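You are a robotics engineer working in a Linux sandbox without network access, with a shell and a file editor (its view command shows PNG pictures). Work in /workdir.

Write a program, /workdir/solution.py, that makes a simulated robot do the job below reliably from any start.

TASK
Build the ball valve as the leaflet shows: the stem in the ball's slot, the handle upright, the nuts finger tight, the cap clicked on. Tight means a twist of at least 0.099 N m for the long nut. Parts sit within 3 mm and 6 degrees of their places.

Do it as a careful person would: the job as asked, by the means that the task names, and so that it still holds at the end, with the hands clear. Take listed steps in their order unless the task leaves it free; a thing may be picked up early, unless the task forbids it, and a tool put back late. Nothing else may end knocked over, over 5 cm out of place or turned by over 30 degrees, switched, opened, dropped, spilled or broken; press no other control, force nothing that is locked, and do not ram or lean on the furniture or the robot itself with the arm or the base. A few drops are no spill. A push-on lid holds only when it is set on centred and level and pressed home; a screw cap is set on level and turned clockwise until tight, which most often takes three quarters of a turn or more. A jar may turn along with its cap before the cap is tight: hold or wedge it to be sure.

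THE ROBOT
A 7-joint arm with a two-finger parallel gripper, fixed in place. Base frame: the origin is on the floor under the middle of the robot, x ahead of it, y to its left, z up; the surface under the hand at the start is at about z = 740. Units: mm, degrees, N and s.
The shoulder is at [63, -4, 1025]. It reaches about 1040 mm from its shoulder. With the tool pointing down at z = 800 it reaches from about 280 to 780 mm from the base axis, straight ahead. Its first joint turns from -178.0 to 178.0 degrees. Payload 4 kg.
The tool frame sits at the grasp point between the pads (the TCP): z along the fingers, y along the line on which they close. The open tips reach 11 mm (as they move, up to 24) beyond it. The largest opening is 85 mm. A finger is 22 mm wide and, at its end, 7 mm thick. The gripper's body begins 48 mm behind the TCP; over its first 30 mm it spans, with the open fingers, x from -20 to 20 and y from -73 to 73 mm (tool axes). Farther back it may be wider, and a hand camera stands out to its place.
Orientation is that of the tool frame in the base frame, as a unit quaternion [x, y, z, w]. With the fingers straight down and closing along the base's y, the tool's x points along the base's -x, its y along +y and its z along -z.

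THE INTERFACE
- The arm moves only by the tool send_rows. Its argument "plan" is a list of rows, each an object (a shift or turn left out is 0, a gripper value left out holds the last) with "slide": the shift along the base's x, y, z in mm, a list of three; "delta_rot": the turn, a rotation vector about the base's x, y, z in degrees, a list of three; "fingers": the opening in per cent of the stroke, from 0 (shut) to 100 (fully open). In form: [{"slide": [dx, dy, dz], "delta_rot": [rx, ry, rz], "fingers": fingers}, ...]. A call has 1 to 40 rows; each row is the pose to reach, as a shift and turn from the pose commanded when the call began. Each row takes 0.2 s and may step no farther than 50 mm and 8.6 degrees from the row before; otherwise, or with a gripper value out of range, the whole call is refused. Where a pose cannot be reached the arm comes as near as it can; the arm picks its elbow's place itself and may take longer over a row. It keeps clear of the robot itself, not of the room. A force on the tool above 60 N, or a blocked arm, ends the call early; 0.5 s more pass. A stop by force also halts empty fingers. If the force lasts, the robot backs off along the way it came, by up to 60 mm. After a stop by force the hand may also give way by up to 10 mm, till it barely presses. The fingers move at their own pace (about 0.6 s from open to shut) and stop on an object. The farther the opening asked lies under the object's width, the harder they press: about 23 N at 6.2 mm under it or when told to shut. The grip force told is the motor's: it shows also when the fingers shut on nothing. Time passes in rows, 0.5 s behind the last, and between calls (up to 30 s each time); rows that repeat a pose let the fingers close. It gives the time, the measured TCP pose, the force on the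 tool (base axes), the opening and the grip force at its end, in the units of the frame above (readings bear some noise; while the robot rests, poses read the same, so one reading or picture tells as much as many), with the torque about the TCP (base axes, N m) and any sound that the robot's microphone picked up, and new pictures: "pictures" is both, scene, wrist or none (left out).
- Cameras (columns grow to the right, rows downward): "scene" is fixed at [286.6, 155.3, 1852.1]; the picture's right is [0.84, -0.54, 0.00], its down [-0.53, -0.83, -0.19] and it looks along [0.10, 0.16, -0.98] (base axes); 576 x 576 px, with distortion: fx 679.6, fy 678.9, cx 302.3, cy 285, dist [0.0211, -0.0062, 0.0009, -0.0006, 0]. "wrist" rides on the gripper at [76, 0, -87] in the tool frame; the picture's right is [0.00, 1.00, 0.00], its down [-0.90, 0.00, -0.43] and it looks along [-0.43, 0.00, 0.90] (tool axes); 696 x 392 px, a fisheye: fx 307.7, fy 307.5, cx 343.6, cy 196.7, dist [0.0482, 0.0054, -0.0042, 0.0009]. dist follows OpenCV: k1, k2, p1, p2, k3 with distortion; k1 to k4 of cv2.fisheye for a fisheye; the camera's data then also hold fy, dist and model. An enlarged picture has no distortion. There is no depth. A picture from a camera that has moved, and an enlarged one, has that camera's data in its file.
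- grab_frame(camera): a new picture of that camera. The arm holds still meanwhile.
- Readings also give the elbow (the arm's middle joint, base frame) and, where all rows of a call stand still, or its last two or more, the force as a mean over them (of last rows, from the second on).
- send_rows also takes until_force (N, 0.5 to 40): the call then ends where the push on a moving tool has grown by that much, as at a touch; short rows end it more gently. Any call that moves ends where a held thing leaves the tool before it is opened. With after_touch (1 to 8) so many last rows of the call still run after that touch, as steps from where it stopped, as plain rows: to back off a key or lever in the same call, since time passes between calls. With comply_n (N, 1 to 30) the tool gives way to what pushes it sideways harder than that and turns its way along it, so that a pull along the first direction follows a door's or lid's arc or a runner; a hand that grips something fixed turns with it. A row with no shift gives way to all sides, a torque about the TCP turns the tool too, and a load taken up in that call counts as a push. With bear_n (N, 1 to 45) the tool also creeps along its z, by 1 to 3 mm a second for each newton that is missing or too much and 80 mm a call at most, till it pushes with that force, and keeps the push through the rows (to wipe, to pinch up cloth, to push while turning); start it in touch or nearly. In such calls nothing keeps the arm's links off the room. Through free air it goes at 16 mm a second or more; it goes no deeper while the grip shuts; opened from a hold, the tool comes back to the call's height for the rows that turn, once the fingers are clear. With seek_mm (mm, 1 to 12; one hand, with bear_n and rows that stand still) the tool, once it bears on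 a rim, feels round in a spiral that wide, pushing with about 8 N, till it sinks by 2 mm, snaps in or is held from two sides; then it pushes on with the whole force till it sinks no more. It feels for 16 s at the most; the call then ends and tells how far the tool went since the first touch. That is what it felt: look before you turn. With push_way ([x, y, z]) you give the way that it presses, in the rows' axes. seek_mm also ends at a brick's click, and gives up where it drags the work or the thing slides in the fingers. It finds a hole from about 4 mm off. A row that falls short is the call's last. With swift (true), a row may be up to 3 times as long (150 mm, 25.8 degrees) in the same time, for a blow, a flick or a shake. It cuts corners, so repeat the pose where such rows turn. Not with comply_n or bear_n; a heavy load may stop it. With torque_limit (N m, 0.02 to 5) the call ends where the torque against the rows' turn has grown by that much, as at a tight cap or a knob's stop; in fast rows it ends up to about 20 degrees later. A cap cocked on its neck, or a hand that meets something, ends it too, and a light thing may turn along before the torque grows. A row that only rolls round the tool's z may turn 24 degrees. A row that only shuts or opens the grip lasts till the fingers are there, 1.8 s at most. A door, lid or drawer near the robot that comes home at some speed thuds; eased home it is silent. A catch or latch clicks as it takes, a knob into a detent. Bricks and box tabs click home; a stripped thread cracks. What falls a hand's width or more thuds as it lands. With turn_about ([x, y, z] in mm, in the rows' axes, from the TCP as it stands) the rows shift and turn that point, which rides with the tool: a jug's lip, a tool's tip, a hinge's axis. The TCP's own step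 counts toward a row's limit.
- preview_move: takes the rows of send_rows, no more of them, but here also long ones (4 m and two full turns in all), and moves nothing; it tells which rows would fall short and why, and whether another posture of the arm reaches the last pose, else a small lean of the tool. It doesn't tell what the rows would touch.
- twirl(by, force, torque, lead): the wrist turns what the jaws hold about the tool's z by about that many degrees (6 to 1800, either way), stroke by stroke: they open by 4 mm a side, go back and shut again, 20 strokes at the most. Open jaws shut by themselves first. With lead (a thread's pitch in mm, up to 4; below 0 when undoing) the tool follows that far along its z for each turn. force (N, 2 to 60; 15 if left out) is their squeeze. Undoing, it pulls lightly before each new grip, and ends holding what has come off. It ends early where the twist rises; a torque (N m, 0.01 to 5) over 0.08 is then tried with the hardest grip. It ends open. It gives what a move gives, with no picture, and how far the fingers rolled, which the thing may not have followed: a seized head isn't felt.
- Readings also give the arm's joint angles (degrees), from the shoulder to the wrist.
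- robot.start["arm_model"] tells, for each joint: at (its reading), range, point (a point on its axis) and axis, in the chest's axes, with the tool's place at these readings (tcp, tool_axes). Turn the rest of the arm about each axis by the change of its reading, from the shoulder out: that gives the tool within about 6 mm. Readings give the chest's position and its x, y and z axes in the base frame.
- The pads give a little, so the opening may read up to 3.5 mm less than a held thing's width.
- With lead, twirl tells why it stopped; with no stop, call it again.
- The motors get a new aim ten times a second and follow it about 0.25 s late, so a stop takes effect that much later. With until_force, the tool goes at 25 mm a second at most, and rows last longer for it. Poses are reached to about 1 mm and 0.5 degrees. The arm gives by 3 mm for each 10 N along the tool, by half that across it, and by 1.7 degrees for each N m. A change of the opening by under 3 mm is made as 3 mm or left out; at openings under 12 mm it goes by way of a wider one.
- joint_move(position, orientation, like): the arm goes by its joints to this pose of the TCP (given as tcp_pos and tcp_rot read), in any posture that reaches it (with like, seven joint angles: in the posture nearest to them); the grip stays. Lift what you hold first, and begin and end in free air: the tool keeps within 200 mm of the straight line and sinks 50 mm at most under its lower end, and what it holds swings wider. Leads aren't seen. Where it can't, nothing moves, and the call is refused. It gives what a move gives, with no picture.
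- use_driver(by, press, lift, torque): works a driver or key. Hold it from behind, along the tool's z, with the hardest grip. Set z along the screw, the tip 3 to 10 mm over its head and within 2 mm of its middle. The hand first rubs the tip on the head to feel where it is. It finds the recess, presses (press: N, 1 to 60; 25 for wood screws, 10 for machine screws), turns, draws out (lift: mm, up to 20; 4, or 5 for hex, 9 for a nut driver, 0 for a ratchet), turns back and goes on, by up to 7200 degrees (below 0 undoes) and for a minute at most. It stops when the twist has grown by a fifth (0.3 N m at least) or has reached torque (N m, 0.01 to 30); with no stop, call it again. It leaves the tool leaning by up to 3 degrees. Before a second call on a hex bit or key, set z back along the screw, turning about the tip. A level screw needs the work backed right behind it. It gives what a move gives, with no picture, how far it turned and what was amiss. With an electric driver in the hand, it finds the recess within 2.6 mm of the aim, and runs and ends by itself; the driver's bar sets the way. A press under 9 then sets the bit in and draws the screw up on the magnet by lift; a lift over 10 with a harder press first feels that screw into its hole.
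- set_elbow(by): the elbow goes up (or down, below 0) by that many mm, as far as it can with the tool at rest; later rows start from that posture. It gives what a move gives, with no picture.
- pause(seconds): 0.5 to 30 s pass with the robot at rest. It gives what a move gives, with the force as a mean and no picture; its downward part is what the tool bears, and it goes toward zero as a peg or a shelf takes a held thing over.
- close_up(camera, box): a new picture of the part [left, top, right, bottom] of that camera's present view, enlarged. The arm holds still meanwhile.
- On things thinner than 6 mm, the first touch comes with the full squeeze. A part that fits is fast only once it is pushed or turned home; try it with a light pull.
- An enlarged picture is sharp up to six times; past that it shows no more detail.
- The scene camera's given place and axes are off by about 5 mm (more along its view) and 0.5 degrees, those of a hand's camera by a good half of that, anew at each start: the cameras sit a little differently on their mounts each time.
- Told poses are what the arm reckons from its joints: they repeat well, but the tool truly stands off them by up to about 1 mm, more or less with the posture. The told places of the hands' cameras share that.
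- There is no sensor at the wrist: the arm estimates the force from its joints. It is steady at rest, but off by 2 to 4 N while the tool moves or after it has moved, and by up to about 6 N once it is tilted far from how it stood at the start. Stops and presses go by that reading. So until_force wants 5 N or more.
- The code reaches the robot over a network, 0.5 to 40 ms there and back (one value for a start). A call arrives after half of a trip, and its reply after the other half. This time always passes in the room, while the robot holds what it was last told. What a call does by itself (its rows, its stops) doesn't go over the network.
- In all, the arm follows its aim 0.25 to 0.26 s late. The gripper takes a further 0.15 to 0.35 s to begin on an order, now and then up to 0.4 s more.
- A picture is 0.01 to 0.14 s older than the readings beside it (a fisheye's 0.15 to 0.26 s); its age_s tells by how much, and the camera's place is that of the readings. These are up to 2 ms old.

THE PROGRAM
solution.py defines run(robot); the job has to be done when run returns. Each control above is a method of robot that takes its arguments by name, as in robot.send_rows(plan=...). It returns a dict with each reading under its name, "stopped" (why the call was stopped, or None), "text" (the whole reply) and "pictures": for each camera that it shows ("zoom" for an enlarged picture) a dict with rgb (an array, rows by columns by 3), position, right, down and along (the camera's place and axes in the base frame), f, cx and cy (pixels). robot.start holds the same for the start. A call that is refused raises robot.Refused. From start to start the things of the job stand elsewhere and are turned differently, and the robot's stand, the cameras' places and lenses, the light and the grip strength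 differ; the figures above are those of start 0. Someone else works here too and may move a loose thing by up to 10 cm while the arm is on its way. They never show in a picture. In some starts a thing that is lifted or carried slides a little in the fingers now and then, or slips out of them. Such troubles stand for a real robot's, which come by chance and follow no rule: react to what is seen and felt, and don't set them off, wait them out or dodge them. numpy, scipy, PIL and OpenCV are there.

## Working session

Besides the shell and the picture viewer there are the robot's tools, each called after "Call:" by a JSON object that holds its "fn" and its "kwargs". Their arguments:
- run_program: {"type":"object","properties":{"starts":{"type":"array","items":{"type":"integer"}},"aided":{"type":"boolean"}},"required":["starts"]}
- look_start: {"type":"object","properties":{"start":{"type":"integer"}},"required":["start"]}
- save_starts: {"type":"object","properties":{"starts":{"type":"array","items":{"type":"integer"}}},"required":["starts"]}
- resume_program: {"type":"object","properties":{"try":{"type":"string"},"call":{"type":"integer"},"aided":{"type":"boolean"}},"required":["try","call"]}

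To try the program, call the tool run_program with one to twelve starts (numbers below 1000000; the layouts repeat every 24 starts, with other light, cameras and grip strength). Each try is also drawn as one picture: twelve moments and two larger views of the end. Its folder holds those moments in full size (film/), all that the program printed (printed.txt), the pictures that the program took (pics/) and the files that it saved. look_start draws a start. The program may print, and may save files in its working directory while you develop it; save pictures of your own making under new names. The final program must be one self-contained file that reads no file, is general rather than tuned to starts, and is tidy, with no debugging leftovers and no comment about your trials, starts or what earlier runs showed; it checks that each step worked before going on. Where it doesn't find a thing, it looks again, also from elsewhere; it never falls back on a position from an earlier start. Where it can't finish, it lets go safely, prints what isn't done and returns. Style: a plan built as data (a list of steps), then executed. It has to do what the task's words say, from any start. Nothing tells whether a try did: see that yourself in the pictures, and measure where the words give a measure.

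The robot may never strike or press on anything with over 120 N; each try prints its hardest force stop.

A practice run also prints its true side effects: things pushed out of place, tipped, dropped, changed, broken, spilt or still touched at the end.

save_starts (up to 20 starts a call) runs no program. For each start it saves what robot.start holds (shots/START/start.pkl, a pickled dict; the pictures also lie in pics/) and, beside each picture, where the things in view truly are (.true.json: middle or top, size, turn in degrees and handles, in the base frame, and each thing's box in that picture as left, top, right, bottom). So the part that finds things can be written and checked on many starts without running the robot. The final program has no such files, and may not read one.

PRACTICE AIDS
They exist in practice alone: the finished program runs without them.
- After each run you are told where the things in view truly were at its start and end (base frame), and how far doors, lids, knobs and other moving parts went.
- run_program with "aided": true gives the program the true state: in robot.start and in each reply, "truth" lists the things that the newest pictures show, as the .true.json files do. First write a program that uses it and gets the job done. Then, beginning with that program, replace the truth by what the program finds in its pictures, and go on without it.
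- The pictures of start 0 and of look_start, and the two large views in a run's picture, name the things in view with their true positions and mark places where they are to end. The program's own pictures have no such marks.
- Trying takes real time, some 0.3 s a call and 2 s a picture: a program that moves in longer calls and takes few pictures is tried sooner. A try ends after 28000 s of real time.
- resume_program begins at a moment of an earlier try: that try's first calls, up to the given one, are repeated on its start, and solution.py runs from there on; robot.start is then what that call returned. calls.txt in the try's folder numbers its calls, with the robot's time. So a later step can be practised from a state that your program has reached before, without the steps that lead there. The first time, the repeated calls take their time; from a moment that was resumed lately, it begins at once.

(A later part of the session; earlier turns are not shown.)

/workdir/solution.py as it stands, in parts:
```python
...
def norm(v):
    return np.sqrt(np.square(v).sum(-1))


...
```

Call:
{"fn": "run_program", "kwargs": {"starts": [132,133,134,135,136,137,138,139,140,141,142,143], "aided": false}}

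```text
start 132: the program ran to its end; ended at 2466 s after 1018 calls; force stops 0; side effects: none; picture: runs/068_start132/film.png
truly, at the start (base frame, mm): body seal middle [575.0, 276.0, 755.0], turned -90.0 degrees; body seal middle [575.0, 357.0, 755.0], turned -98.0 degrees; ball seat middle [641.0, 137.0, 746.0], turned 100.0 degrees; ball seat middle [498.0, 372.0, 745.0], turned -69.0 degrees; slotted ball middle [769.0, 315.0, 756.0], turned 8.0 degrees; centre body middle [421.0, 199.0, 763.0], turned -15.0 degrees; upper valve end middle [308.0, 43.0, 755.0], turned 62.0 degrees; stud washer middle [566.0, -58.0, 755.0], turned -100.0 degrees; stud washer middle [582.0, -124.0, 747.0], turned -89.0 degrees; stud washer middle [530.0, -115.0, 747.0], turned -91.0 degrees; stud washer middle [547.0, -175.0, 747.0], turned -83.0 degrees; valve stem middle [410.0, -57.0, 752.0], turned -90.0 degrees; gland ring middle [415.0, -109.0, 757.0], turned -90.0 degrees; wing handle middle [415.0, -161.0, 781.0], turned -90.0 degrees; long nut middle [522.0, 223.0, 746.0], turned 144.0 degrees; long nut middle [342.0, -46.0, 746.0], turned 122.0 degrees
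truly, at the end (base frame, mm): body seal middle [515.0, 100.0, 779.0], turned -67.0 degrees; centre body middle [511.0, 100.0, 804.0], turned -90.0 degrees; upper valve end middle [515.0, 100.0, 836.0], turned 90.0 degrees; stud washer middle [545.0, 71.0, 838.0], turned -109.0 degrees; stud washer middle [486.0, 128.0, 838.0], turned -170.0 degrees; stud washer middle [486.0, 70.0, 838.0], turned -86.0 degrees; valve stem middle [471.0, 100.0, 802.0], turned -89.0 degrees; gland ring middle [464.0, 99.0, 802.0], turned 91.0 degrees; wing handle middle [455.0, 99.0, 801.0], turned -89.0 degrees; long nut middle [544.0, 71.0, 851.0], turned 65.0 degrees; long nut middle [544.0, 129.0, 851.0], turned 124.0 degrees; long nut middle [486.0, 129.0, 851.0], turned 73.0 degrees; long nut middle [486.0, 71.0, 851.0], turned 127.0 degrees; stem cap middle [444.0, 99.0, 801.0], turned -88.0 degrees
washer 3: the fingers did not get hold of the washer
The valve is built.

start 133: the program ran to its end; ended at 2504 s after 1073 calls; force stops 0; side effects: none; picture: runs/068_start133/film.png
truly, at the start (base frame, mm): body seal middle [580.0, 222.0, 755.0], turned -94.0 degrees; body seal middle [575.0, 304.0, 755.0], turned -90.0 degrees; ball seat middle [349.0, -65.0, 746.0], turned -109.0 degrees; ball seat middle [443.0, 277.0, 745.0], turned -85.0 degrees; slotted ball middle [390.0, 83.0, 756.0], turned 170.0 degrees; centre body middle [351.0, 209.0, 763.0], turned 152.0 degrees; upper valve end middle [490.0, 373.0, 755.0], turned -1.0 degrees; stud washer middle [560.0, -125.0, 747.0], turned -96.0 degrees; stud washer middle [580.0, -160.0, 755.0], turned -90.0 degrees; stud washer middle [540.0, -179.0, 747.0], turned -81.0 degrees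; stud washer middle [553.0, -243.0, 747.0], turned -107.0 degrees; valve stem middle [400.0, -123.0, 752.0], turned -93.0 degrees; gland ring middle [415.0, -159.0, 757.0], turned -90.0 degrees; wing handle middle [415.0, -211.0, 781.0], turned -90.0 degrees; long nut middle [484.0, 207.0, 746.0], turned -58.0 degrees; long nut middle [419.0, -394.0, 746.0], turned -30.0 degrees
truly, at the end (base frame, mm): body seal middle [516.0, 50.0, 779.0], turned -94.0 degrees; ball seat middle [515.0, 50.0, 820.0], turned -122.0 degrees; slotted ball middle [516.0, 49.0, 803.0], turned -89.0 degrees; centre body middle [511.0, 49.0, 804.0], turned -89.0 degrees; upper valve end middle [515.0, 50.0, 836.0], turned 0.0 degrees; stud washer middle [486.0, 78.0, 838.0], turned 29.0 degrees; stud washer middle [543.0, 79.0, 838.0], turned -129.0 degrees; stud washer middle [486.0, 21.0, 838.0], turned -60.0 degrees; valve stem middle [470.0, 49.0, 802.0], turned -89.0 degrees; gland ring middle [464.0, 49.0, 802.0], turned 91.0 degrees; wing handle middle [455.0, 49.0, 801.0], turned -89.0 degrees; long nut middle [544.0, 79.0, 851.0], turned 14.0 degrees; long nut middle [486.0, 21.0, 851.0], turned -99.0 degrees; long nut middle [486.0, 79.0, 851.0], turned -95.0 degrees; long nut middle [544.0, 21.0, 851.0], turned 75.0 degrees; stem cap middle [443.0, 49.0, 801.0], turned -89.0 degrees
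washer 2: the fingers did not get hold of the washer
washer 3: the washer slipped out of the fingers
washer 3: the fingers did not get hold of the washer
The valve is built.

start 134: the program ran to its end; ended at 2610 s after 1144 calls; force stops 0; side effects: none; picture: runs/068_start134/film.png
truly, at the start (base frame, mm): body seal middle [353.0, 672.0, 755.0], turned -45.0 degrees; body seal middle [298.0, 728.0, 755.0], turned -45.0 degrees; ball seat middle [355.0, 409.0, 746.0], turned -126.0 degrees; ball seat middle [255.0, 617.0, 745.0], turned -78.0 degrees; slotted ball middle [108.0, 694.0, 756.0], turned 144.0 degrees; centre body middle [250.0, 452.0, 763.0], turned 20.0 degrees; upper valve end middle [159.0, 574.0, 755.0], turned 63.0 degrees; stud washer middle [594.0, 386.0, 747.0], turned -45.0 degrees; stud washer middle [616.0, 348.0, 747.0], turned -30.0 degrees; stud washer middle [654.0, 369.0, 752.0], turned -48.0 degrees; stud washer middle [675.0, 328.0, 747.0], turned -35.0 degrees; valve stem middle [474.0, 321.0, 752.0], turned -45.0 degrees; gland ring middle [512.0, 287.0, 757.0], turned -45.0 degrees; wing handle middle [549.0, 250.0, 781.0], turned -45.0 degrees; long nut middle [613.0, 152.0, 746.0], turned -48.0 degrees; long nut middle [327.0, 312.0, 746.0], turned 145.0 degrees
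truly, at the end (base frame, mm): body seal middle [435.0, 506.0, 779.0], turned -98.0 degrees; slotted ball middle [435.0, 506.0, 803.0], turned -43.0 degrees; centre body middle [432.0, 502.0, 804.0], turned -44.0 degrees; upper valve end middle [435.0, 506.0, 836.0], turned 45.0 degrees; stud washer middle [394.0, 505.0, 838.0], turned -135.0 degrees; stud washer middle [434.0, 547.0, 838.0], turned 58.0 degrees; stud washer middle [435.0, 465.0, 838.0], turned 157.0 degrees; valve stem middle [404.0, 473.0, 802.0], turned -45.0 degrees; gland ring middle [399.0, 469.0, 802.0], turned 136.0 degrees; wing handle middle [393.0, 462.0, 801.0], turned 135.0 degrees; long nut middle [435.0, 465.0, 851.0], turned -179.0 degrees; long nut middle [435.0, 547.0, 851.0], turned 114.0 degrees; long nut middle [476.0, 506.0, 851.0], turned 172.0 degrees; long nut middle [394.0, 506.0, 851.0], turned 175.0 degrees; stem cap middle [385.0, 454.0, 801.0], turned -45.0 degrees; ball valve leaflet middle [662.0, 568.0, 873.0], turned -47.0 degrees
upper seal: the seal slipped out of the fingers
upper end: the end slipped out of the fingers
washer 2: the fingers did not get hold of the washer
washer 3: the fingers did not get hold of the washer
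washer 3: the fingers did not get hold of the washer
washer 4: the fingers did not get hold of the washer
The valve is built.

start 135: the program ran to its end; ended at 2470 s after 1056 calls; force stops 1, the hardest at 60 N; side effects: none; picture: runs/068_start135/film.png
truly, at the start (base frame, mm): body seal middle [353.0, 602.0, 755.0], turned -45.0 degrees; body seal middle [292.0, 655.0, 755.0], turned -44.0 degrees; ball seat middle [316.0, 307.0, 746.0], turned -119.0 degrees; ball seat middle [210.0, 562.0, 745.0], turned -70.0 degrees; slotted ball middle [364.0, 796.0, 756.0], turned -170.0 degrees; centre body middle [305.0, 450.0, 763.0], turned 169.0 degrees; upper valve end middle [124.0, 505.0, 755.0], turned -130.0 degrees; stud washer middle [591.0, 366.0, 755.0], turned -41.0 degrees; stud washer middle [633.0, 258.0, 747.0], turned -41.0 degrees; stud washer middle [608.0, 311.0, 747.0], turned -47.0 degrees; stud washer middle [665.0, 274.0, 747.0], turned -50.0 degrees; valve stem middle [472.0, 250.0, 752.0], turned -45.0 degrees; gland ring middle [512.0, 216.0, 757.0], turned -45.0 degrees; wing handle middle [549.0, 180.0, 781.0], turned -45.0 degrees; long nut middle [488.0, 534.0, 746.0], turned -54.0 degrees; long nut middle [642.0, 147.0, 746.0], turned -56.0 degrees
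truly, at the end (base frame, mm): body seal middle [435.0, 435.0, 779.0], turned -69.0 degrees; centre body middle [432.0, 432.0, 804.0], turned -44.0 degrees; upper valve end middle [435.0, 435.0, 836.0], turned -135.0 degrees; stud washer middle [393.0, 434.0, 838.0], turned -105.0 degrees; stud washer middle [476.0, 435.0, 838.0], turned -55.0 degrees; stud washer middle [435.0, 394.0, 838.0], turned -145.0 degrees; valve stem middle [404.0, 403.0, 802.0], turned -45.0 degrees; gland ring middle [399.0, 398.0, 802.0], turned 135.0 degrees; wing handle middle [393.0, 392.0, 801.0], turned -45.0 degrees; long nut middle [476.0, 435.0, 851.0], turned 121.0 degrees; long nut middle [435.0, 394.0, 851.0], turned 65.0 degrees; long nut middle [394.0, 435.0, 851.0], turned -117.0 degrees; long nut middle [435.0, 476.0, 851.0], turned 179.0 degrees; stem cap middle [385.0, 383.0, 801.0], turned -44.0 degrees
washer 4: the fingers did not get hold of the washer
nut 4: the nut slipped out of the fingers
The valve is built.

start 136: the program ran to its end; ended at 2335 s after 958 calls; force stops 0; side effects: none; picture: runs/068_start136/film.png
truly, at the start (base frame, mm): body seal middle [278.0, 599.0, 755.0], turned -42.0 degrees; body seal middle [220.0, 658.0, 755.0], turned -47.0 degrees; ball seat middle [512.0, 458.0, 746.0], turned 119.0 degrees; ball seat middle [148.0, 531.0, 745.0], turned -34.0 degrees; slotted ball middle [165.0, 353.0, 756.0], turned 61.0 degrees; centre body middle [267.0, 282.0, 763.0], turned -70.0 degrees; upper valve end middle [79.0, 597.0, 755.0], turned 142.0 degrees; stud washer middle [523.0, 368.0, 755.0], turned -45.0 degrees; stud washer middle [565.0, 261.0, 747.0], turned -33.0 degrees; stud washer middle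 [589.0, 235.0, 747.0], turned -47.0 degrees; stud washer middle [629.0, 262.0, 755.0], turned -45.0 degrees; valve stem middle [401.0, 250.0, 752.0], turned -45.0 degrees; gland ring middle [441.0, 216.0, 757.0], turned -45.0 degrees; wing handle middle [478.0, 180.0, 781.0], turned -45.0 degrees; long nut middle [533.0, 300.0, 752.0], turned 134.0 degrees; long nut middle [398.0, 297.0, 750.0], turned 143.0 degrees
truly, at the end (base frame, mm): body seal middle [365.0, 435.0, 779.0], turned -19.0 degrees; centre body middle [361.0, 432.0, 804.0], turned -44.0 degrees; upper valve end middle [364.0, 435.0, 836.0], turned 135.0 degrees; stud washer middle [405.0, 435.0, 838.0], turned -74.0 degrees; stud washer middle [364.0, 394.0, 838.0], turned 9.0 degrees; stud washer middle [323.0, 435.0, 838.0], turned -55.0 degrees; valve stem middle [333.0, 403.0, 802.0], turned -44.0 degrees; gland ring middle [328.0, 398.0, 802.0], turned 136.0 degrees; wing handle middle [322.0, 391.0, 801.0], turned 136.0 degrees; long nut middle [405.0, 435.0, 851.0], turned -177.0 degrees; long nut middle [364.0, 476.0, 851.0], turned 119.0 degrees; long nut middle [323.0, 435.0, 851.0], turned 175.0 degrees; long nut middle [364.0, 394.0, 851.0], turned -174.0 degrees; stem cap middle [314.0, 383.0, 801.0], turned -43.0 degrees
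washer 2: the fingers did not get hold of the washer
The valve is built.

start 137: the program ran to its end; ended at 2424 s after 1030 calls; force stops 0; side effects: none; picture: runs/068_start137/film.png
truly, at the start (base frame, mm): body seal middle [721.0, 270.0, 755.0], turned -95.0 degrees; body seal middle [718.0, 355.0, 755.0], turned -83.0 degrees; ball seat middle [769.0, 501.0, 746.0], turned -148.0 degrees; ball seat middle [625.0, 327.0, 745.0], turned -95.0 degrees; slotted ball middle [559.0, 480.0, 756.0], turned -90.0 degrees; centre body middle [525.0, 276.0, 763.0], turned 105.0 degrees; upper valve end middle [534.0, 385.0, 755.0], turned -90.0 degrees; stud washer middle [696.0, -60.0, 747.0], turned -94.0 degrees; stud washer middle [731.0, -111.0, 755.0], turned -90.0 degrees; stud washer middle [730.0, -160.0, 755.0], turned -90.0 degrees; stud washer middle [732.0, -196.0, 747.0], turned -84.0 degrees; valve stem middle [550.0, -76.0, 752.0], turned -89.0 degrees; gland ring middle [565.0, -109.0, 757.0], turned -90.0 degrees; wing handle middle [565.0, -161.0, 781.0], turned -90.0 degrees; long nut middle [789.0, -4.0, 746.0], turned 60.0 degrees; long nut middle [515.0, 34.0, 746.0], turned -166.0 degrees
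truly, at the end (base frame, mm): body seal middle [666.0, 100.0, 779.0], turned -93.0 degrees; slotted ball middle [666.0, 99.0, 803.0], turned -90.0 degrees; centre body middle [661.0, 99.0, 804.0], turned -89.0 degrees; upper valve end middle [666.0, 100.0, 836.0], turned -90.0 degrees; stud washer middle [636.0, 71.0, 838.0], turned -11.0 degrees; stud washer middle [636.0, 129.0, 838.0], turned 10.0 degrees; valve stem middle [620.0, 99.0, 802.0], turned -90.0 degrees; gland ring middle [614.0, 99.0, 802.0], turned 90.0 degrees; wing handle middle [605.0, 99.0, 801.0], turned 90.0 degrees; long nut middle [636.0, 129.0, 851.0], turned 130.0 degrees; long nut middle [694.0, 129.0, 851.0], turned 65.0 degrees; long nut middle [636.0, 71.0, 851.0], turned 137.0 degrees; long nut middle [694.0, 71.0, 851.0], turned 131.0 degrees; stem cap middle [593.0, 99.0, 801.0], turned -90.0 degrees
washer 2: the fingers did not get hold of the washer
The valve is built.

start 138: the program ran to its end; ended at 2794 s after 1201 calls; force stops 0; side effects: none; picture: runs/068_start138/film.png
truly, at the start (base frame, mm): body seal middle [708.0, -317.0, 755.0], turned -135.0 degrees; body seal middle [762.0, -254.0, 755.0], turned -136.0 degrees; ball seat middle [649.0, -362.0, 746.0], turned -67.0 degrees; ball seat middle [681.0, -208.0, 745.0], turned -117.0 degrees; slotted ball middle [582.0, -232.0, 756.0], turned 33.0 degrees; centre body middle [428.0, -313.0, 763.0], turned -121.0 degrees; upper valve end middle [803.0, -95.0, 755.0], turned -173.0 degrees; stud washer middle [400.0, -565.0, 747.0], turned -124.0 degrees; stud washer middle [438.0, -594.0, 755.0], turned -135.0 degrees; stud washer middle [350.0, -625.0, 747.0], turned -139.0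 degrees; stud washer middle [410.0, -610.0, 747.0], turned -124.0 degrees; valve stem middle [357.0, -439.0, 752.0], turned -135.0 degrees; gland ring middle [322.0, -477.0, 757.0], turned -135.0 degrees; wing handle middle [286.0, -513.0, 781.0], turned -135.0 degrees; long nut middle [300.0, -710.0, 746.0], turned 116.0 degrees; long nut middle [147.0, -590.0, 746.0], turned -49.0 degrees
truly, at the end (base frame, mm): body seal middle [541.0, -400.0, 779.0], turned -128.0 degrees; slotted ball middle [542.0, -400.0, 803.0], turned -133.0 degrees; centre body middle [538.0, -397.0, 804.0], turned -134.0 degrees; upper valve end middle [541.0, -400.0, 836.0], turned 46.0 degrees; stud washer middle [540.0, -359.0, 838.0], turned 161.0 degrees; stud washer middle [582.0, -399.0, 838.0], turned 106.0 degrees; stud washer middle [500.0, -399.0, 838.0], turned 15.0 degrees; stud washer middle [541.0, -440.0, 838.0], turned 101.0 degrees; valve stem middle [509.0, -369.0, 802.0], turned -134.0 degrees; gland ring middle [504.0, -364.0, 802.0], turned 46.0 degrees; wing handle middle [498.0, -357.0, 801.0], turned 46.0 degrees; long nut middle [541.0, -441.0, 851.0], turned 89.0 degrees; long nut middle [582.0, -400.0, 851.0], turned -32.0 degrees; long nut middle [541.0, -359.0, 851.0], turned 92.0 degrees; long nut middle [500.0, -400.0, 851.0], turned -87.0 degrees; stem cap middle [489.0, -349.0, 801.0], turned -135.0 degrees
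centre body: the body has been moved
upper seat, cup down: the seat slipped out of the fingers
washer 1: the fingers did not get hold of the washer
washer 1: the fingers did not get hold of the washer
washer 3: the washer slipped out of the fingers
nut 1: the nut slipped out of the fingers
nut 3: the nut cannot be gripped where it lies
The valve is built.

start 139: the program ran to its end; ended at 2657 s after 1235 calls; force stops 0; side effects: none; picture: runs/068_start139/film.png
truly, at the start (base frame, mm): body seal middle [247.0, 708.0, 755.0], turned -45.0 degrees; body seal middle [194.0, 764.0, 755.0], turned -43.0 degrees; ball seat middle [321.0, 730.0, 746.0], turned 95.0 degrees; ball seat middle [76.0, 629.0, 745.0], turned -53.0 degrees; slotted ball middle [140.0, 537.0, 756.0], turned 55.0 degrees; centre body middle [-14.0, 672.0, 763.0], turned -160.0 degrees; upper valve end middle [212.0, 463.0, 755.0], turned 119.0 degrees; stud washer middle [459.0, 429.0, 747.0], turned -46.0 degrees; stud washer middle [516.0, 393.0, 747.0], turned -23.0 degrees; stud washer middle [563.0, 353.0, 747.0], turned -45.0 degrees; stud washer middle [594.0, 368.0, 755.0], turned -45.0 degrees; valve stem middle [366.0, 356.0, 752.0], turned -45.0 degrees; gland ring middle [406.0, 323.0, 757.0], turned -45.0 degrees; wing handle middle [443.0, 286.0, 781.0], turned -45.0 degrees; long nut middle [671.0, 324.0, 746.0], turned -125.0 degrees; long nut middle [199.0, 615.0, 746.0], turned -88.0 degrees
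truly, at the end (base frame, mm): body seal middle [329.0, 541.0, 779.0], turned -48.0 degrees; centre body middle [326.0, 538.0, 804.0], turned -45.0 degrees; upper valve end middle [329.0, 541.0, 836.0], turned 45.0 degrees; stud washer middle [329.0, 500.0, 838.0], turned 18.0 degrees; stud washer middle [288.0, 541.0, 838.0], turned -119.0 degrees; stud washer middle [370.0, 541.0, 838.0], turned -105.0 degrees; valve stem middle [298.0, 510.0, 802.0], turned -45.0 degrees; gland ring middle [293.0, 505.0, 802.0], turned 137.0 degrees; wing handle middle [287.0, 499.0, 801.0], turned 135.0 degrees; long nut middle [288.0, 541.0, 851.0], turned 60.0 degrees; long nut middle [370.0, 541.0, 851.0], turned -1.0 degrees; long nut middle [329.0, 500.0, 851.0], turned -174.0 degrees; long nut middle [329.0, 582.0, 851.0], turned 118.0 degrees; stem cap middle [279.0, 490.0, 801.0], turned -45.0 degrees
upper seal: the seal slipped out of the fingers
washer 2: the fingers did not get hold of the washer
washer 2: the fingers did not get hold of the washer
washer 3: the fingers did not get hold of the washer
nut 4: something lies where the nut was to be put down
gland ring: the ring slipped out of the fingers
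handle: the handle does not go in
handle: something lies where the handle was to be put down
The valve is built.

start 140: the program ran to its end; ended at 2862 s after 1262 calls; force stops 0; side effects: none; picture: runs/068_start140/film.png
truly, at the start (base frame, mm): body seal middle [317.0, 566.0, 755.0], turned -45.0 degrees; body seal middle [261.0, 632.0, 755.0], turned -43.0 degrees; ball seat middle [185.0, 395.0, 746.0], turned -73.0 degrees; ball seat middle [229.0, 485.0, 745.0], turned -33.0 degrees; slotted ball middle [260.0, 746.0, 756.0], turned -148.0 degrees; centre body middle [67.0, 515.0, 763.0], turned 136.0 degrees; upper valve end middle [282.0, 317.0, 755.0], turned 104.0 degrees; stud washer middle [554.0, 289.0, 747.0], turned -54.0 degrees; stud washer middle [584.0, 311.0, 747.0], turned -46.0 degrees; stud washer middle [570.0, 253.0, 747.0], turned -48.0 degrees; stud washer middle [643.0, 220.0, 751.0], turned -42.0 degrees; valve stem middle [436.0, 214.0, 752.0], turned -45.0 degrees; gland ring middle [477.0, 181.0, 757.0], turned -45.0 degrees; wing handle middle [513.0, 144.0, 781.0], turned -45.0 degrees; long nut middle [350.0, 267.0, 746.0], turned 108.0 degrees; long nut middle [771.0, 221.0, 746.0], turned -8.0 degrees
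truly, at the end (base frame, mm): body seal middle [400.0, 400.0, 779.0], turned -49.0 degrees; centre body middle [397.0, 397.0, 804.0], turned -44.0 degrees; upper valve end middle [400.0, 399.0, 836.0], turned 136.0 degrees; stud washer middle [399.0, 359.0, 838.0], turned 80.0 degrees; stud washer middle [358.0, 400.0, 838.0], turned -90.0 degrees; valve stem middle [369.0, 368.0, 802.0], turned -44.0 degrees; gland ring middle [364.0, 363.0, 802.0], turned 137.0 degrees; wing handle middle [357.0, 356.0, 801.0], turned -44.0 degrees; long nut middle [400.0, 441.0, 851.0], turned 174.0 degrees; long nut middle [359.0, 400.0, 851.0], turned -178.0 degrees; long nut middle [441.0, 400.0, 851.0], turned -63.0 degrees; long nut middle [400.0, 359.0, 851.0], turned -175.0 degrees; stem cap middle [349.0, 348.0, 801.0], turned -43.0 degrees; ball valve leaflet middle [574.0, 558.0, 873.0], turned -54.0 degrees
centre body: the body slipped out of the fingers
upper end: the end has been moved
washer 1: the fingers did not get hold of the washer
washer 2: the fingers did not get hold of the washer
washer 3: the fingers did not get hold of the washer
washer 3: the fingers did not get hold of the washer
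washer 3: the fingers did not get hold of the washer
washer 3: the fingers did not get hold of the washer
washer 4: the fingers did not get hold of the washer
nut 3: the nut slipped out of the fingers
handle: the handle slipped out of the fingers
The valve is built.

start 141: the program ran to its end; ended at 2371 s after 998 calls; force stops 0; side effects: none; picture: runs/068_start141/film.png
truly, at the start (base frame, mm): body seal middle [247.0, 642.0, 755.0], turned -45.0 degrees; body seal middle [191.0, 692.0, 755.0], turned -45.0 degrees; ball seat middle [52.0, 782.0, 746.0], turned 29.0 degrees; ball seat middle [160.0, 622.0, 745.0], turned -36.0 degrees; slotted ball middle [253.0, 331.0, 756.0], turned 140.0 degrees; centre body middle [94.0, 491.0, 763.0], turned 96.0 degrees; upper valve end middle [-8.0, 663.0, 755.0], turned -99.0 degrees; stud washer middle [488.0, 403.0, 755.0], turned -45.0 degrees; stud washer middle [523.0, 368.0, 755.0], turned -45.0 degrees; stud washer middle [553.0, 305.0, 747.0], turned -41.0 degrees; stud washer middle [583.0, 287.0, 755.0], turned -49.0 degrees; valve stem middle [366.0, 285.0, 752.0], turned -45.0 degrees; gland ring middle [406.0, 252.0, 757.0], turned -45.0 degrees; wing handle middle [443.0, 215.0, 781.0], turned -45.0 degrees; long nut middle [304.0, 275.0, 746.0], turned 59.0 degrees; long nut middle [215.0, 423.0, 746.0], turned 69.0 degrees
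truly, at the end (base frame, mm): body seal middle [329.0, 471.0, 779.0], turned -47.0 degrees; slotted ball middle [330.0, 471.0, 803.0], turned -45.0 degrees; centre body middle [326.0, 468.0, 804.0], turned -45.0 degrees; upper valve end middle [329.0, 471.0, 836.0], turned -45.0 degrees; stud washer middle [328.0, 512.0, 838.0], turned -35.0 degrees; stud washer middle [288.0, 470.0, 838.0], turned -76.0 degrees; stud washer middle [370.0, 470.0, 838.0], turned -38.0 degrees; stud washer middle [329.0, 429.0, 838.0], turned -73.0 degrees; valve stem middle [298.0, 439.0, 802.0], turned -45.0 degrees; gland ring middle [293.0, 434.0, 802.0], turned 135.0 degrees; wing handle middle [287.0, 428.0, 801.0], turned 135.0 degrees; long nut middle [329.0, 511.0, 851.0], turned 174.0 degrees; long nut middle [329.0, 429.0, 851.0], turned 178.0 degrees; long nut middle [370.0, 470.0, 851.0], turned 175.0 degrees; long nut middle [288.0, 470.0, 851.0], turned 173.0 degrees; stem cap middle [279.0, 420.0, 801.0], turned -45.0 degrees
upper end: the end has been moved
washer 4: the fingers did not get hold of the washer
washer 4: the fingers did not get hold of the washer
The valve is built.

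start 142: the program ran to its end; ended at 2477 s after 1042 calls; force stops 0; side effects: none; picture: runs/068_start142/film.png
truly, at the start (base frame, mm): body seal middle [434.0, 606.0, 755.0], turned -45.0 degrees; body seal middle [364.0, 660.0, 755.0], turned -49.0 degrees; ball seat middle [613.0, 481.0, 746.0], turned 20.0 degrees; ball seat middle [318.0, 518.0, 745.0], turned -60.0 degrees; slotted ball middle [378.0, 475.0, 756.0], turned 115.0 degrees; centre body middle [276.0, 734.0, 763.0], turned -116.0 degrees; upper valve end middle [176.0, 558.0, 755.0], turned -50.0 degrees; stud washer middle [660.0, 349.0, 752.0], turned -49.0 degrees; stud washer middle [692.0, 293.0, 747.0], turned -32.0 degrees; stud washer middle [726.0, 246.0, 747.0], turned -45.0 degrees; stud washer middle [770.0, 262.0, 755.0], turned -54.0 degrees; valve stem middle [542.0, 250.0, 752.0], turned -45.0 degrees; gland ring middle [583.0, 216.0, 757.0], turned -45.0 degrees; wing handle middle [619.0, 180.0, 781.0], turned -45.0 degrees; long nut middle [467.0, 535.0, 746.0], turned 32.0 degrees; long nut middle [485.0, 288.0, 746.0], turned -175.0 degrees
truly, at the end (base frame, mm): body seal middle [506.0, 435.0, 779.0], turned -72.0 degrees; ball seat middle [506.0, 435.0, 820.0], turned -54.0 degrees; centre body middle [503.0, 432.0, 804.0], turned -45.0 degrees; upper valve end middle [506.0, 435.0, 836.0], turned -45.0 degrees; stud washer middle [506.0, 394.0, 838.0], turned 16.0 degrees; stud washer middle [506.0, 476.0, 838.0], turned 36.0 degrees; stud washer middle [547.0, 435.0, 838.0], turned 58.0 degrees; stud washer middle [465.0, 435.0, 838.0], turned 57.0 degrees; valve stem middle [475.0, 403.0, 802.0], turned -44.0 degrees;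 gland ring middle [470.0, 398.0, 802.0], turned 136.0 degrees; wing handle middle [463.0, 392.0, 801.0], turned 136.0 degrees; long nut middle [465.0, 435.0, 851.0], turned 176.0 degrees; long nut middle [506.0, 476.0, 851.0], turned 171.0 degrees; long nut middle [506.0, 394.0, 851.0], turned 179.0 degrees; long nut middle [547.0, 435.0, 851.0], turned 170.0 degrees; stem cap middle [456.0, 384.0, 801.0], turned -45.0 degrees
washer 1: the fingers did not get hold of the washer
washer 1: the fingers did not get hold of the washer
washer 2: the washer slipped out of the fingers
The valve is built.

start 143: the program ran to its end; ended at 2622 s after 1139 calls; force stops 0; side effects: none; picture: runs/068_start143/film.png
truly, at the start (base frame, mm): body seal middle [282.0, 602.0, 755.0], turned -45.0 degrees; body seal middle [227.0, 657.0, 755.0], turned -45.0 degrees; ball seat middle [433.0, 317.0, 746.0], turned 43.0 degrees; ball seat middle [195.0, 528.0, 745.0], turned -21.0 degrees; slotted ball middle [298.0, 746.0, 756.0], turned 108.0 degrees; centre body middle [332.0, 272.0, 763.0], turned -49.0 degrees; upper valve end middle [79.0, 663.0, 755.0], turned 166.0 degrees; stud washer middle [523.0, 368.0, 755.0], turned -45.0 degrees; stud washer middle [544.0, 301.0, 747.0], turned -46.0 degrees; stud washer middle [572.0, 268.0, 747.0], turned -37.0 degrees; stud washer middle [629.0, 262.0, 755.0], turned -45.0 degrees; valve stem middle [401.0, 250.0, 752.0], turned -45.0 degrees; gland ring middle [441.0, 216.0, 757.0], turned -45.0 degrees; wing handle middle [478.0, 180.0, 781.0], turned -45.0 degrees; long nut middle [605.0, 180.0, 750.0], turned -63.0 degrees; long nut middle [610.0, 128.0, 746.0], turned -152.0 degrees
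truly, at the end (base frame, mm): body seal middle [365.0, 435.0, 779.0], turned -20.0 degrees; slotted ball middle [365.0, 436.0, 803.0], turned -45.0 degrees; centre body middle [361.0, 432.0, 804.0], turned -45.0 degrees; upper valve end middle [365.0, 435.0, 836.0], turned -135.0 degrees; stud washer middle [364.0, 476.0, 838.0], turned 35.0 degrees; stud washer middle [364.0, 394.0, 838.0], turned 10.0 degrees; stud washer middle [323.0, 435.0, 838.0], turned 14.0 degrees; stud washer middle [405.0, 435.0, 838.0], turned -75.0 degrees; valve stem middle [333.0, 404.0, 802.0], turned -45.0 degrees; gland ring middle [329.0, 399.0, 802.0], turned 135.0 degrees; wing handle middle [322.0, 393.0, 801.0], turned 135.0 degrees; long nut middle [323.0, 435.0, 851.0], turned -67.0 degrees; long nut middle [405.0, 435.0, 851.0], turned -9.0 degrees; long nut middle [364.0, 476.0, 851.0], turned 169.0 degrees; long nut middle [364.0, 394.0, 851.0], turned 179.0 degrees; stem cap middle [314.0, 384.0, 801.0], turned -45.0 degrees
ball, slot to the front: the ball slipped out of the fingers
upper seat, cup down: the seat has been moved
washer 1: the fingers did not get hold of the washer
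washer 1: the fingers did not get hold of the washer
nut 2: the nut slipped out of the fingers
The valve is built.
```

```bash
cd /workdir; cp solution.py solution_068.py; cat probe.py; for s in $(seq 132 143); do echo -n "$s: "; tail -1 runs/068_start$s/calls.txt | cut -c1-120; done; ls runs/068_start132 runs/068_start132/film; ls runs/068_start132/pics | tail -6
```

```text
def run(robot):
    seen = {}
    for cam in ('wrist', 'scene'):
        for t in robot.grab_frame(camera=cam).get('truth', []):
            seen[t['name'], tuple(t['centre'])] = t
    for t in seen.values():
        if t['centre'][2] > 775 and 'leaflet' not in t['name']:
            print('P', t['name'], t['centre'], 'yaw', t['yaw'], 'tilt', t['tilt'], t['foot_top_z'])
    robot.close_up(camera='wrist', box=[230, 80, 460, 310])
132: 1018 2465.7 s send_rows
133: 1073 2504.4 s send_rows
134: 1144 2610.0 s send_rows
135: 1056 2470.3 s send_rows
136: 958 2334.9 s send_rows
137: 1030 2423.8 s send_rows
138: 1201 2794.0 s send_rows
139: 1235 2657.3 s set_elbow
140: 1262 2862.4 s send_rows
141: 998 2370.8 s send_rows
142: 1042 2477.2 s send_rows
143: 1139 2621.9 s send_rows
runs/068_start132:
calls.txt
film
film.png
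pics
printed.txt
solution.py

runs/068_start132/film:
00_0s.png
01_62s.png
02_132s.png
03_213s.png
04_329s.png
05_510s.png
06_700s.png
07_965s.png
08_1253s.png
09_1652s.png
10_2067s.png
11_2466s.png
982_zoom.json
982_zoom.png
985_zoom.json
985_zoom.png
989_zoom.json
989_zoom.png
```

View /workdir/runs/068_start139/film.png

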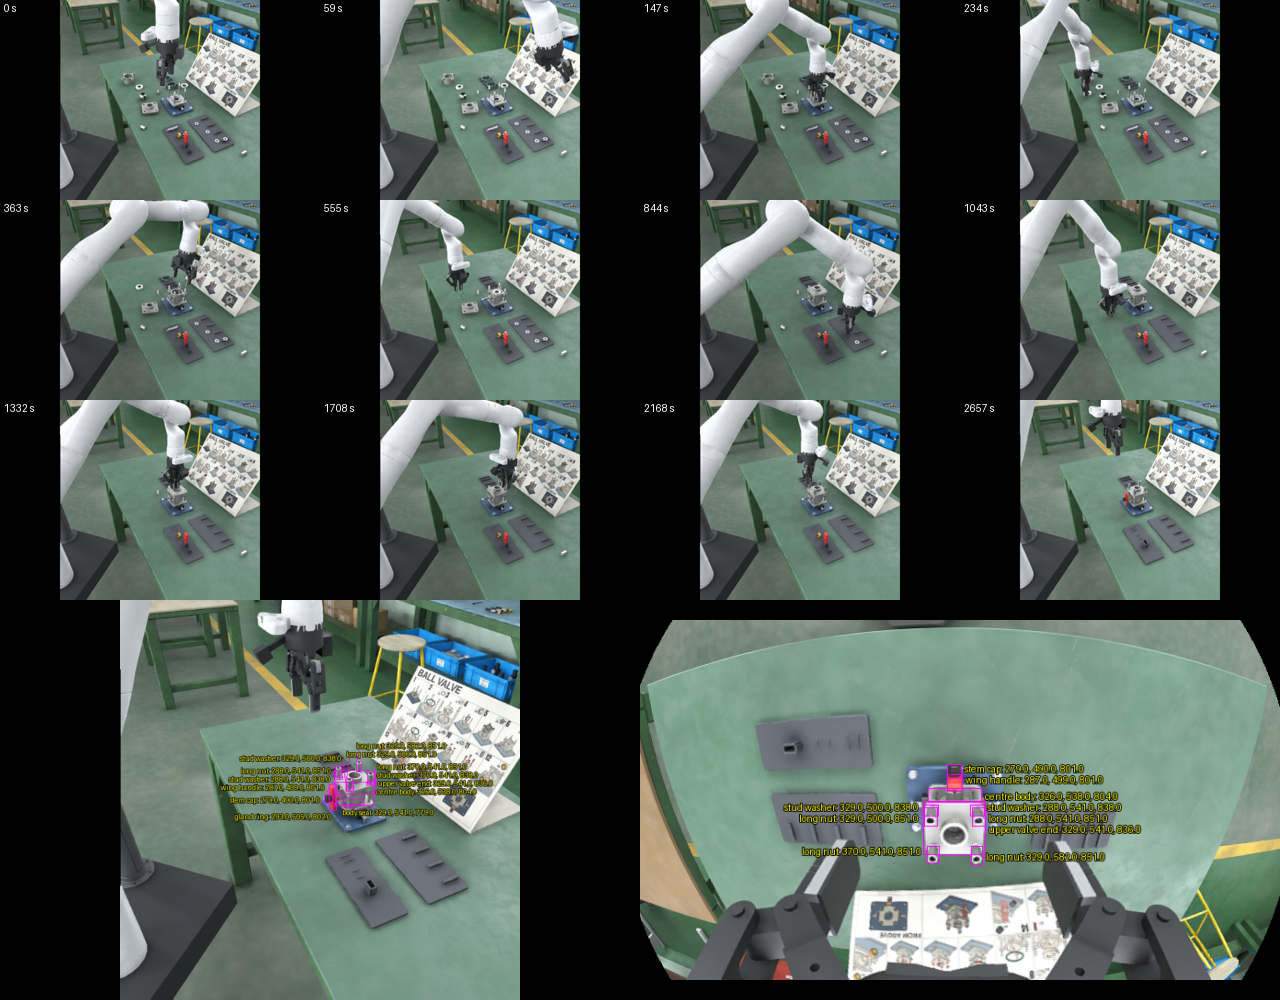

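```bash
cd /workdir; cat > probe2.py <<'EOF'
import numpy as np
def run(robot):
    seen = {}
    def grab(cam):
        r = robot.grab_frame(camera=cam)
        for t in r.get('truth', []):
            seen[t['name'], tuple(round(c / 4) for c in t['centre'])] = t
        return r
    grab('scene')
    r = grab('wrist')
    end = [t for t in seen.values() if t['name'] == 'upper valve end'][0]
    c = np.array(end['centre'], float)
    def move(r, off, h):
        cam = np.array(r['pictures']['wrist']['position'], float)
        d = c + [off[0], off[1], h] - cam
        n = int(np.linalg.norm(d) / 30) + 1
        robot.send_rows(plan=[{'slide': list(map(float, d * (i + 1) / n))} for i in range(n)])
        return grab('wrist')
    r = move(r, (0, 0), 200)
    robot.close_up(camera='wrist', box=[230, 0, 460, 230])
    for off in ((12, 0), (-12, 0), (0, 12), (0, -12), (90, 0), (-90, 0), (0, 90), (0, -90)):
        names = [k[0] for k in seen]
        if 'slotted ball' in names and abs(off[0] + off[1]) < 50:
            continue
        if names.count('stud washer') >= 4 and abs(off[0] + off[1]) > 50:
            continue
        r = move(r, off, 200)
    out = []
    for t in sorted(seen.values(), key=lambda t: t['name']):
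        if 'leaflet' not in t['name'] and 'tray' not in t['name']:
            out.append('%s z%.1f off%.1f t%.0f' % (t['name'].split()[-1], t['centre'][2], np.linalg.norm(np.array(t['centre'][:2]) - c[:2]), t['tilt']) + (' y%.0f' % t['yaw'] if t['name'].split()[-1] in ('ball', 'stem', 'handle') else ''))
    print('; '.join(out))
EOF
cp probe2.py solution.py
```

```text
(no output)
```

Call:
{"fn": "resume_program", "kwargs": {"try": "068_start139", "call": 1235, "aided": true}}

```text
start 139: the program ran to its end; ended at 2659 s after 5 calls; force stops 0; side effects: none; picture: runs/069_start139/film.png
truly, at the start (base frame, mm): body seal middle [247.0, 708.0, 755.0], turned -45.0 degrees; body seal middle [194.0, 764.0, 755.0], turned -43.0 degrees; ball seat middle [321.0, 730.0, 746.0], turned 95.0 degrees; ball seat middle [76.0, 629.0, 745.0], turned -53.0 degrees; slotted ball middle [140.0, 537.0, 756.0], turned 55.0 degrees; centre body middle [-14.0, 672.0, 763.0], turned -160.0 degrees; upper valve end middle [212.0, 463.0, 755.0], turned 119.0 degrees; stud washer middle [459.0, 429.0, 747.0], turned -46.0 degrees; stud washer middle [516.0, 393.0, 747.0], turned -23.0 degrees; stud washer middle [563.0, 353.0, 747.0], turned -45.0 degrees; stud washer middle [594.0, 368.0, 755.0], turned -45.0 degrees; valve stem middle [366.0, 356.0, 752.0], turned -45.0 degrees; gland ring middle [406.0, 323.0, 757.0], turned -45.0 degrees; wing handle middle [443.0, 286.0, 781.0], turned -45.0 degrees; long nut middle [671.0, 324.0, 746.0], turned -125.0 degrees; long nut middle [199.0, 615.0, 746.0], turned -88.0 degrees
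truly, at the end (base frame, mm): body seal middle [329.0, 541.0, 779.0], turned -48.0 degrees; ball seat middle [329.0, 541.0, 786.0], turned -82.0 degrees; ball seat middle [329.0, 541.0, 820.0], turned -42.0 degrees; slotted ball middle [329.0, 542.0, 803.0], turned -45.0 degrees; centre body middle [326.0, 538.0, 804.0], turned -45.0 degrees; upper valve end middle [329.0, 541.0, 836.0], turned 45.0 degrees; stud washer middle [328.0, 583.0, 838.0], turned 6.0 degrees; stud washer middle [329.0, 500.0, 838.0], turned 18.0 degrees; stud washer middle [288.0, 541.0, 838.0], turned -119.0 degrees; stud washer middle [370.0, 541.0, 838.0], turned -105.0 degrees; gland ring middle [293.0, 505.0, 802.0], turned 137.0 degrees; wing handle middle [287.0, 499.0, 801.0], turned 135.0 degrees; long nut middle [288.0, 541.0, 851.0], turned 60.0 degrees; long nut middle [370.0, 541.0, 851.0], turned -1.0 degrees; long nut middle [329.0, 500.0, 851.0], turned -174.0 degrees; long nut middle [329.0, 582.0, 851.0], turned 118.0 degrees
seat z786.0 off0.0 t0; seat z820.0 off0.0 t180; seal z779.0 off0.0 t0; seal z826.0 off0.0 t0; body z804.0 off4.2 t0; ring z802.0 off50.9 t87; nut z851.0 off41.0 t180; nut z851.0 off41.0 t0; nut z851.0 off41.0 t180; nut z851.0 off41.0 t0; ball z803.0 off1.0 t0 y-45; cap z801.0 off71.4 t93; washer z838.0 off42.0 t0; washer z838.0 off41.0 t0; washer z838.0 off41.0 t0; washer z838.0 off41.0 t0; end z836.0 off0.0 t0; stem z802.0 off43.8 t93 y-45; handle z801.0 off59.4 t87 y135
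```

Call:
{"fn": "resume_program", "kwargs": {"try": "068_start132", "call": 1018, "aided": true}}

```text
start 132: the program ran to its end; ended at 2468 s after 5 calls; force stops 0; side effects: none; picture: runs/070_start132/film.png
truly, at the start (base frame, mm): body seal middle [575.0, 276.0, 755.0], turned -90.0 degrees; body seal middle [575.0, 357.0, 755.0], turned -98.0 degrees; ball seat middle [641.0, 137.0, 746.0], turned 100.0 degrees; ball seat middle [498.0, 372.0, 745.0], turned -69.0 degrees; slotted ball middle [769.0, 315.0, 756.0], turned 8.0 degrees; centre body middle [421.0, 199.0, 763.0], turned -15.0 degrees; upper valve end middle [308.0, 43.0, 755.0], turned 62.0 degrees; stud washer middle [566.0, -58.0, 755.0], turned -100.0 degrees; stud washer middle [582.0, -124.0, 747.0], turned -89.0 degrees; stud washer middle [530.0, -115.0, 747.0], turned -91.0 degrees; stud washer middle [547.0, -175.0, 747.0], turned -83.0 degrees; valve stem middle [410.0, -57.0, 752.0], turned -90.0 degrees; gland ring middle [415.0, -109.0, 757.0], turned -90.0 degrees; wing handle middle [415.0, -161.0, 781.0], turned -90.0 degrees; long nut middle [522.0, 223.0, 746.0], turned 144.0 degrees; long nut middle [342.0, -46.0, 746.0], turned 122.0 degrees
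truly, at the end (base frame, mm): body seal middle [515.0, 100.0, 779.0], turned -67.0 degrees; ball seat middle [515.0, 100.0, 786.0], turned 100.0 degrees; ball seat middle [515.0, 100.0, 820.0], turned -135.0 degrees; slotted ball middle [516.0, 100.0, 803.0], turned -90.0 degrees; centre body middle [511.0, 100.0, 804.0], turned -90.0 degrees; upper valve end middle [515.0, 100.0, 836.0], turned 90.0 degrees; stud washer middle [545.0, 71.0, 838.0], turned -109.0 degrees; stud washer middle [486.0, 128.0, 838.0], turned -170.0 degrees; stud washer middle [544.0, 129.0, 838.0], turned -30.0 degrees; stud washer middle [486.0, 70.0, 838.0], turned -86.0 degrees; gland ring middle [464.0, 99.0, 802.0], turned 91.0 degrees; wing handle middle [455.0, 99.0, 801.0], turned -89.0 degrees; long nut middle [544.0, 71.0, 851.0], turned 65.0 degrees; long nut middle [544.0, 129.0, 851.0], turned 124.0 degrees; long nut middle [486.0, 129.0, 851.0], turned 73.0 degrees; long nut middle [486.0, 71.0, 851.0], turned 127.0 degrees
seat z820.0 off0.0 t180; seal z779.0 off0.0 t0; seal z826.0 off1.0 t0; body z804.0 off4.0 t0; ring z802.0 off51.0 t88; nut z851.0 off41.0 t180; nut z851.0 off41.0 t0; nut z851.0 off41.0 t180; nut z851.0 off41.0 t180; ball z803.0 off1.0 t0 y-90; cap z801.0 off71.0 t93; washer z838.0 off41.7 t0; washer z838.0 off40.3 t0; washer z838.0 off41.0 t0; washer z838.0 off41.7 t0; end z836.0 off0.0 t0; stem z802.0 off44.0 t93 y-89; handle z801.0 off60.0 t93 y-89
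```

Call:
{"fn": "resume_program", "kwargs": {"try": "068_start133", "call": 1073, "aided": true}}

```text
start 133: the program ran to its end; ended at 2507 s after 5 calls; force stops 0; side effects: none; picture: runs/071_start133/film.png
truly, at the start (base frame, mm): body seal middle [580.0, 222.0, 755.0], turned -94.0 degrees; body seal middle [575.0, 304.0, 755.0], turned -90.0 degrees; ball seat middle [349.0, -65.0, 746.0], turned -109.0 degrees; ball seat middle [443.0, 277.0, 745.0], turned -85.0 degrees; slotted ball middle [390.0, 83.0, 756.0], turned 170.0 degrees; centre body middle [351.0, 209.0, 763.0], turned 152.0 degrees; upper valve end middle [490.0, 373.0, 755.0], turned -1.0 degrees; stud washer middle [560.0, -125.0, 747.0], turned -96.0 degrees; stud washer middle [580.0, -160.0, 755.0], turned -90.0 degrees; stud washer middle [540.0, -179.0, 747.0], turned -81.0 degrees; stud washer middle [553.0, -243.0, 747.0], turned -107.0 degrees; valve stem middle [400.0, -123.0, 752.0], turned -93.0 degrees; gland ring middle [415.0, -159.0, 757.0], turned -90.0 degrees; wing handle middle [415.0, -211.0, 781.0], turned -90.0 degrees; long nut middle [484.0, 207.0, 746.0], turned -58.0 degrees; long nut middle [419.0, -394.0, 746.0], turned -30.0 degrees
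truly, at the end (base frame, mm): ball seat middle [515.0, 50.0, 786.0], turned -98.0 degrees; ball seat middle [515.0, 50.0, 820.0], turned -122.0 degrees; slotted ball middle [516.0, 49.0, 803.0], turned -89.0 degrees; centre body middle [511.0, 49.0, 804.0], turned -89.0 degrees; upper valve end middle [515.0, 50.0, 836.0], turned 0.0 degrees; stud washer middle [486.0, 78.0, 838.0], turned 29.0 degrees; stud washer middle [544.0, 20.0, 838.0], turned -169.0 degrees; stud washer middle [543.0, 79.0, 838.0], turned -129.0 degrees; stud washer middle [486.0, 21.0, 838.0], turned -60.0 degrees; gland ring middle [464.0, 49.0, 802.0], turned 91.0 degrees; wing handle middle [455.0, 49.0, 801.0], turned -89.0 degrees; long nut middle [544.0, 79.0, 851.0], turned 14.0 degrees; long nut middle [486.0, 21.0, 851.0], turned -99.0 degrees; long nut middle [486.0, 79.0, 851.0], turned -95.0 degrees; long nut middle [544.0, 21.0, 851.0], turned 75.0 degrees; stem cap middle [443.0, 49.0, 801.0], turned -89.0 degrees
seat z786.0 off0.0 t0; seat z820.0 off0.0 t180; seal z779.0 off1.0 t0; seal z826.0 off0.0 t0; body z804.0 off4.1 t0; ring z802.0 off51.0 t87; nut z851.0 off41.0 t180; nut z851.0 off41.0 t180; nut z851.0 off41.0 t180; nut z851.0 off41.0 t0; ball z803.0 off1.4 t0 y-89; cap z801.0 off72.0 t93; washer z838.0 off40.3 t0; washer z838.0 off41.7 t0; washer z838.0 off40.3 t0; washer z838.0 off41.0 t0; end z836.0 off0.0 t0; stem z802.0 off45.0 t93 y-89; handle z801.0 off60.0 t93 y-89
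```

Call:
{"fn": "resume_program", "kwargs": {"try": "068_start134", "call": 1144, "aided": true}}

```text
start 134: the program ran to its end; ended at 2612 s after 5 calls; force stops 0; side effects: none; picture: runs/072_start134/film.png
truly, at the start (base frame, mm): body seal middle [353.0, 672.0, 755.0], turned -45.0 degrees; body seal middle [298.0, 728.0, 755.0], turned -45.0 degrees; ball seat middle [355.0, 409.0, 746.0], turned -126.0 degrees; ball seat middle [255.0, 617.0, 745.0], turned -78.0 degrees; slotted ball middle [108.0, 694.0, 756.0], turned 144.0 degrees; centre body middle [250.0, 452.0, 763.0], turned 20.0 degrees; upper valve end middle [159.0, 574.0, 755.0], turned 63.0 degrees; stud washer middle [594.0, 386.0, 747.0], turned -45.0 degrees; stud washer middle [616.0, 348.0, 747.0], turned -30.0 degrees; stud washer middle [654.0, 369.0, 752.0], turned -48.0 degrees; stud washer middle [675.0, 328.0, 747.0], turned -35.0 degrees; valve stem middle [474.0, 321.0, 752.0], turned -45.0 degrees; gland ring middle [512.0, 287.0, 757.0], turned -45.0 degrees; wing handle middle [549.0, 250.0, 781.0], turned -45.0 degrees; long nut middle [613.0, 152.0, 746.0], turned -48.0 degrees; long nut middle [327.0, 312.0, 746.0], turned 145.0 degrees
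truly, at the end (base frame, mm): ball seat middle [435.0, 506.0, 786.0], turned -102.0 degrees; ball seat middle [435.0, 505.0, 820.0], turned -91.0 degrees; slotted ball middle [435.0, 506.0, 803.0], turned -43.0 degrees; centre body middle [432.0, 502.0, 804.0], turned -44.0 degrees; upper valve end middle [435.0, 506.0, 836.0], turned 45.0 degrees; stud washer middle [394.0, 505.0, 838.0], turned -135.0 degrees; stud washer middle [434.0, 547.0, 838.0], turned 58.0 degrees; stud washer middle [435.0, 465.0, 838.0], turned 157.0 degrees; stud washer middle [476.0, 506.0, 838.0], turned 54.0 degrees; gland ring middle [399.0, 469.0, 802.0], turned 136.0 degrees; wing handle middle [393.0, 462.0, 801.0], turned 135.0 degrees; long nut middle [435.0, 465.0, 851.0], turned -179.0 degrees; long nut middle [435.0, 547.0, 851.0], turned 114.0 degrees; long nut middle [476.0, 506.0, 851.0], turned 172.0 degrees; long nut middle [394.0, 506.0, 851.0], turned 175.0 degrees; stem cap middle [385.0, 454.0, 801.0], turned -45.0 degrees
seat z786.0 off0.0 t0; seat z820.0 off1.0 t180; seal z779.0 off0.0 t0; seal z826.0 off1.0 t0; body z804.0 off5.0 t0; ring z802.0 off51.6 t88; nut z851.0 off41.0 t0; nut z851.0 off41.0 t180; nut z851.0 off41.0 t180; nut z851.0 off41.0 t180; ball z803.0 off0.0 t0 y-43; cap z801.0 off72.1 t93; washer z838.0 off41.0 t0; washer z838.0 off41.0 t0; washer z838.0 off41.0 t0; washer z838.0 off41.0 t0; end z836.0 off0.0 t0; stem z802.0 off45.3 t93 y-45; handle z801.0 off60.8 t88 y135
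```

Call:
{"fn": "resume_program", "kwargs": {"try": "068_start135", "call": 1056, "aided": true}}

```text
start 135: the program ran to its end; ended at 2472 s after 5 calls; force stops 1, the hardest at 60 N; side effects: none; picture: runs/073_start135/film.png
truly, at the start (base frame, mm): body seal middle [353.0, 602.0, 755.0], turned -45.0 degrees; body seal middle [292.0, 655.0, 755.0], turned -44.0 degrees; ball seat middle [316.0, 307.0, 746.0], turned -119.0 degrees; ball seat middle [210.0, 562.0, 745.0], turned -70.0 degrees; slotted ball middle [364.0, 796.0, 756.0], turned -170.0 degrees; centre body middle [305.0, 450.0, 763.0], turned 169.0 degrees; upper valve end middle [124.0, 505.0, 755.0], turned -130.0 degrees; stud washer middle [591.0, 366.0, 755.0], turned -41.0 degrees; stud washer middle [633.0, 258.0, 747.0], turned -41.0 degrees; stud washer middle [608.0, 311.0, 747.0], turned -47.0 degrees; stud washer middle [665.0, 274.0, 747.0], turned -50.0 degrees; valve stem middle [472.0, 250.0, 752.0], turned -45.0 degrees; gland ring middle [512.0, 216.0, 757.0], turned -45.0 degrees; wing handle middle [549.0, 180.0, 781.0], turned -45.0 degrees; long nut middle [488.0, 534.0, 746.0], turned -54.0 degrees; long nut middle [642.0, 147.0, 746.0], turned -56.0 degrees
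truly, at the end (base frame, mm): body seal middle [435.0, 435.0, 779.0], turned -69.0 degrees; ball seat middle [435.0, 435.0, 786.0], turned -86.0 degrees; ball seat middle [435.0, 435.0, 820.0], turned -65.0 degrees; slotted ball middle [436.0, 435.0, 803.0], turned -43.0 degrees; centre body middle [432.0, 432.0, 804.0], turned -44.0 degrees; upper valve end middle [435.0, 435.0, 836.0], turned -135.0 degrees; stud washer middle [393.0, 434.0, 838.0], turned -105.0 degrees; stud washer middle [435.0, 476.0, 838.0], turned 30.0 degrees; stud washer middle [476.0, 435.0, 838.0], turned -55.0 degrees; stud washer middle [435.0, 394.0, 838.0], turned -145.0 degrees; gland ring middle [399.0, 398.0, 802.0], turned 135.0 degrees; wing handle middle [393.0, 392.0, 801.0], turned -45.0 degrees; long nut middle [476.0, 435.0, 851.0], turned 121.0 degrees; long nut middle [435.0, 394.0, 851.0], turned 65.0 degrees; long nut middle [394.0, 435.0, 851.0], turned -117.0 degrees; long nut middle [435.0, 476.0, 851.0], turned 179.0 degrees
seat z786.0 off0.0 t0; seat z820.0 off0.0 t180; seal z779.0 off0.0 t0; seal z826.0 off0.0 t0; body z804.0 off4.2 t0; ring z802.0 off51.6 t88; nut z851.0 off41.0 t0; nut z851.0 off41.0 t180; nut z851.0 off41.0 t180; nut z851.0 off41.0 t180; ball z803.0 off1.0 t0 y-43; cap z801.0 off72.1 t93; washer z838.0 off42.0 t0; washer z838.0 off41.0 t0; washer z838.0 off41.0 t0; washer z838.0 off41.0 t0; end z836.0 off0.0 t0; stem z802.0 off44.6 t93 y-45; handle z801.0 off60.1 t92 y-45
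```

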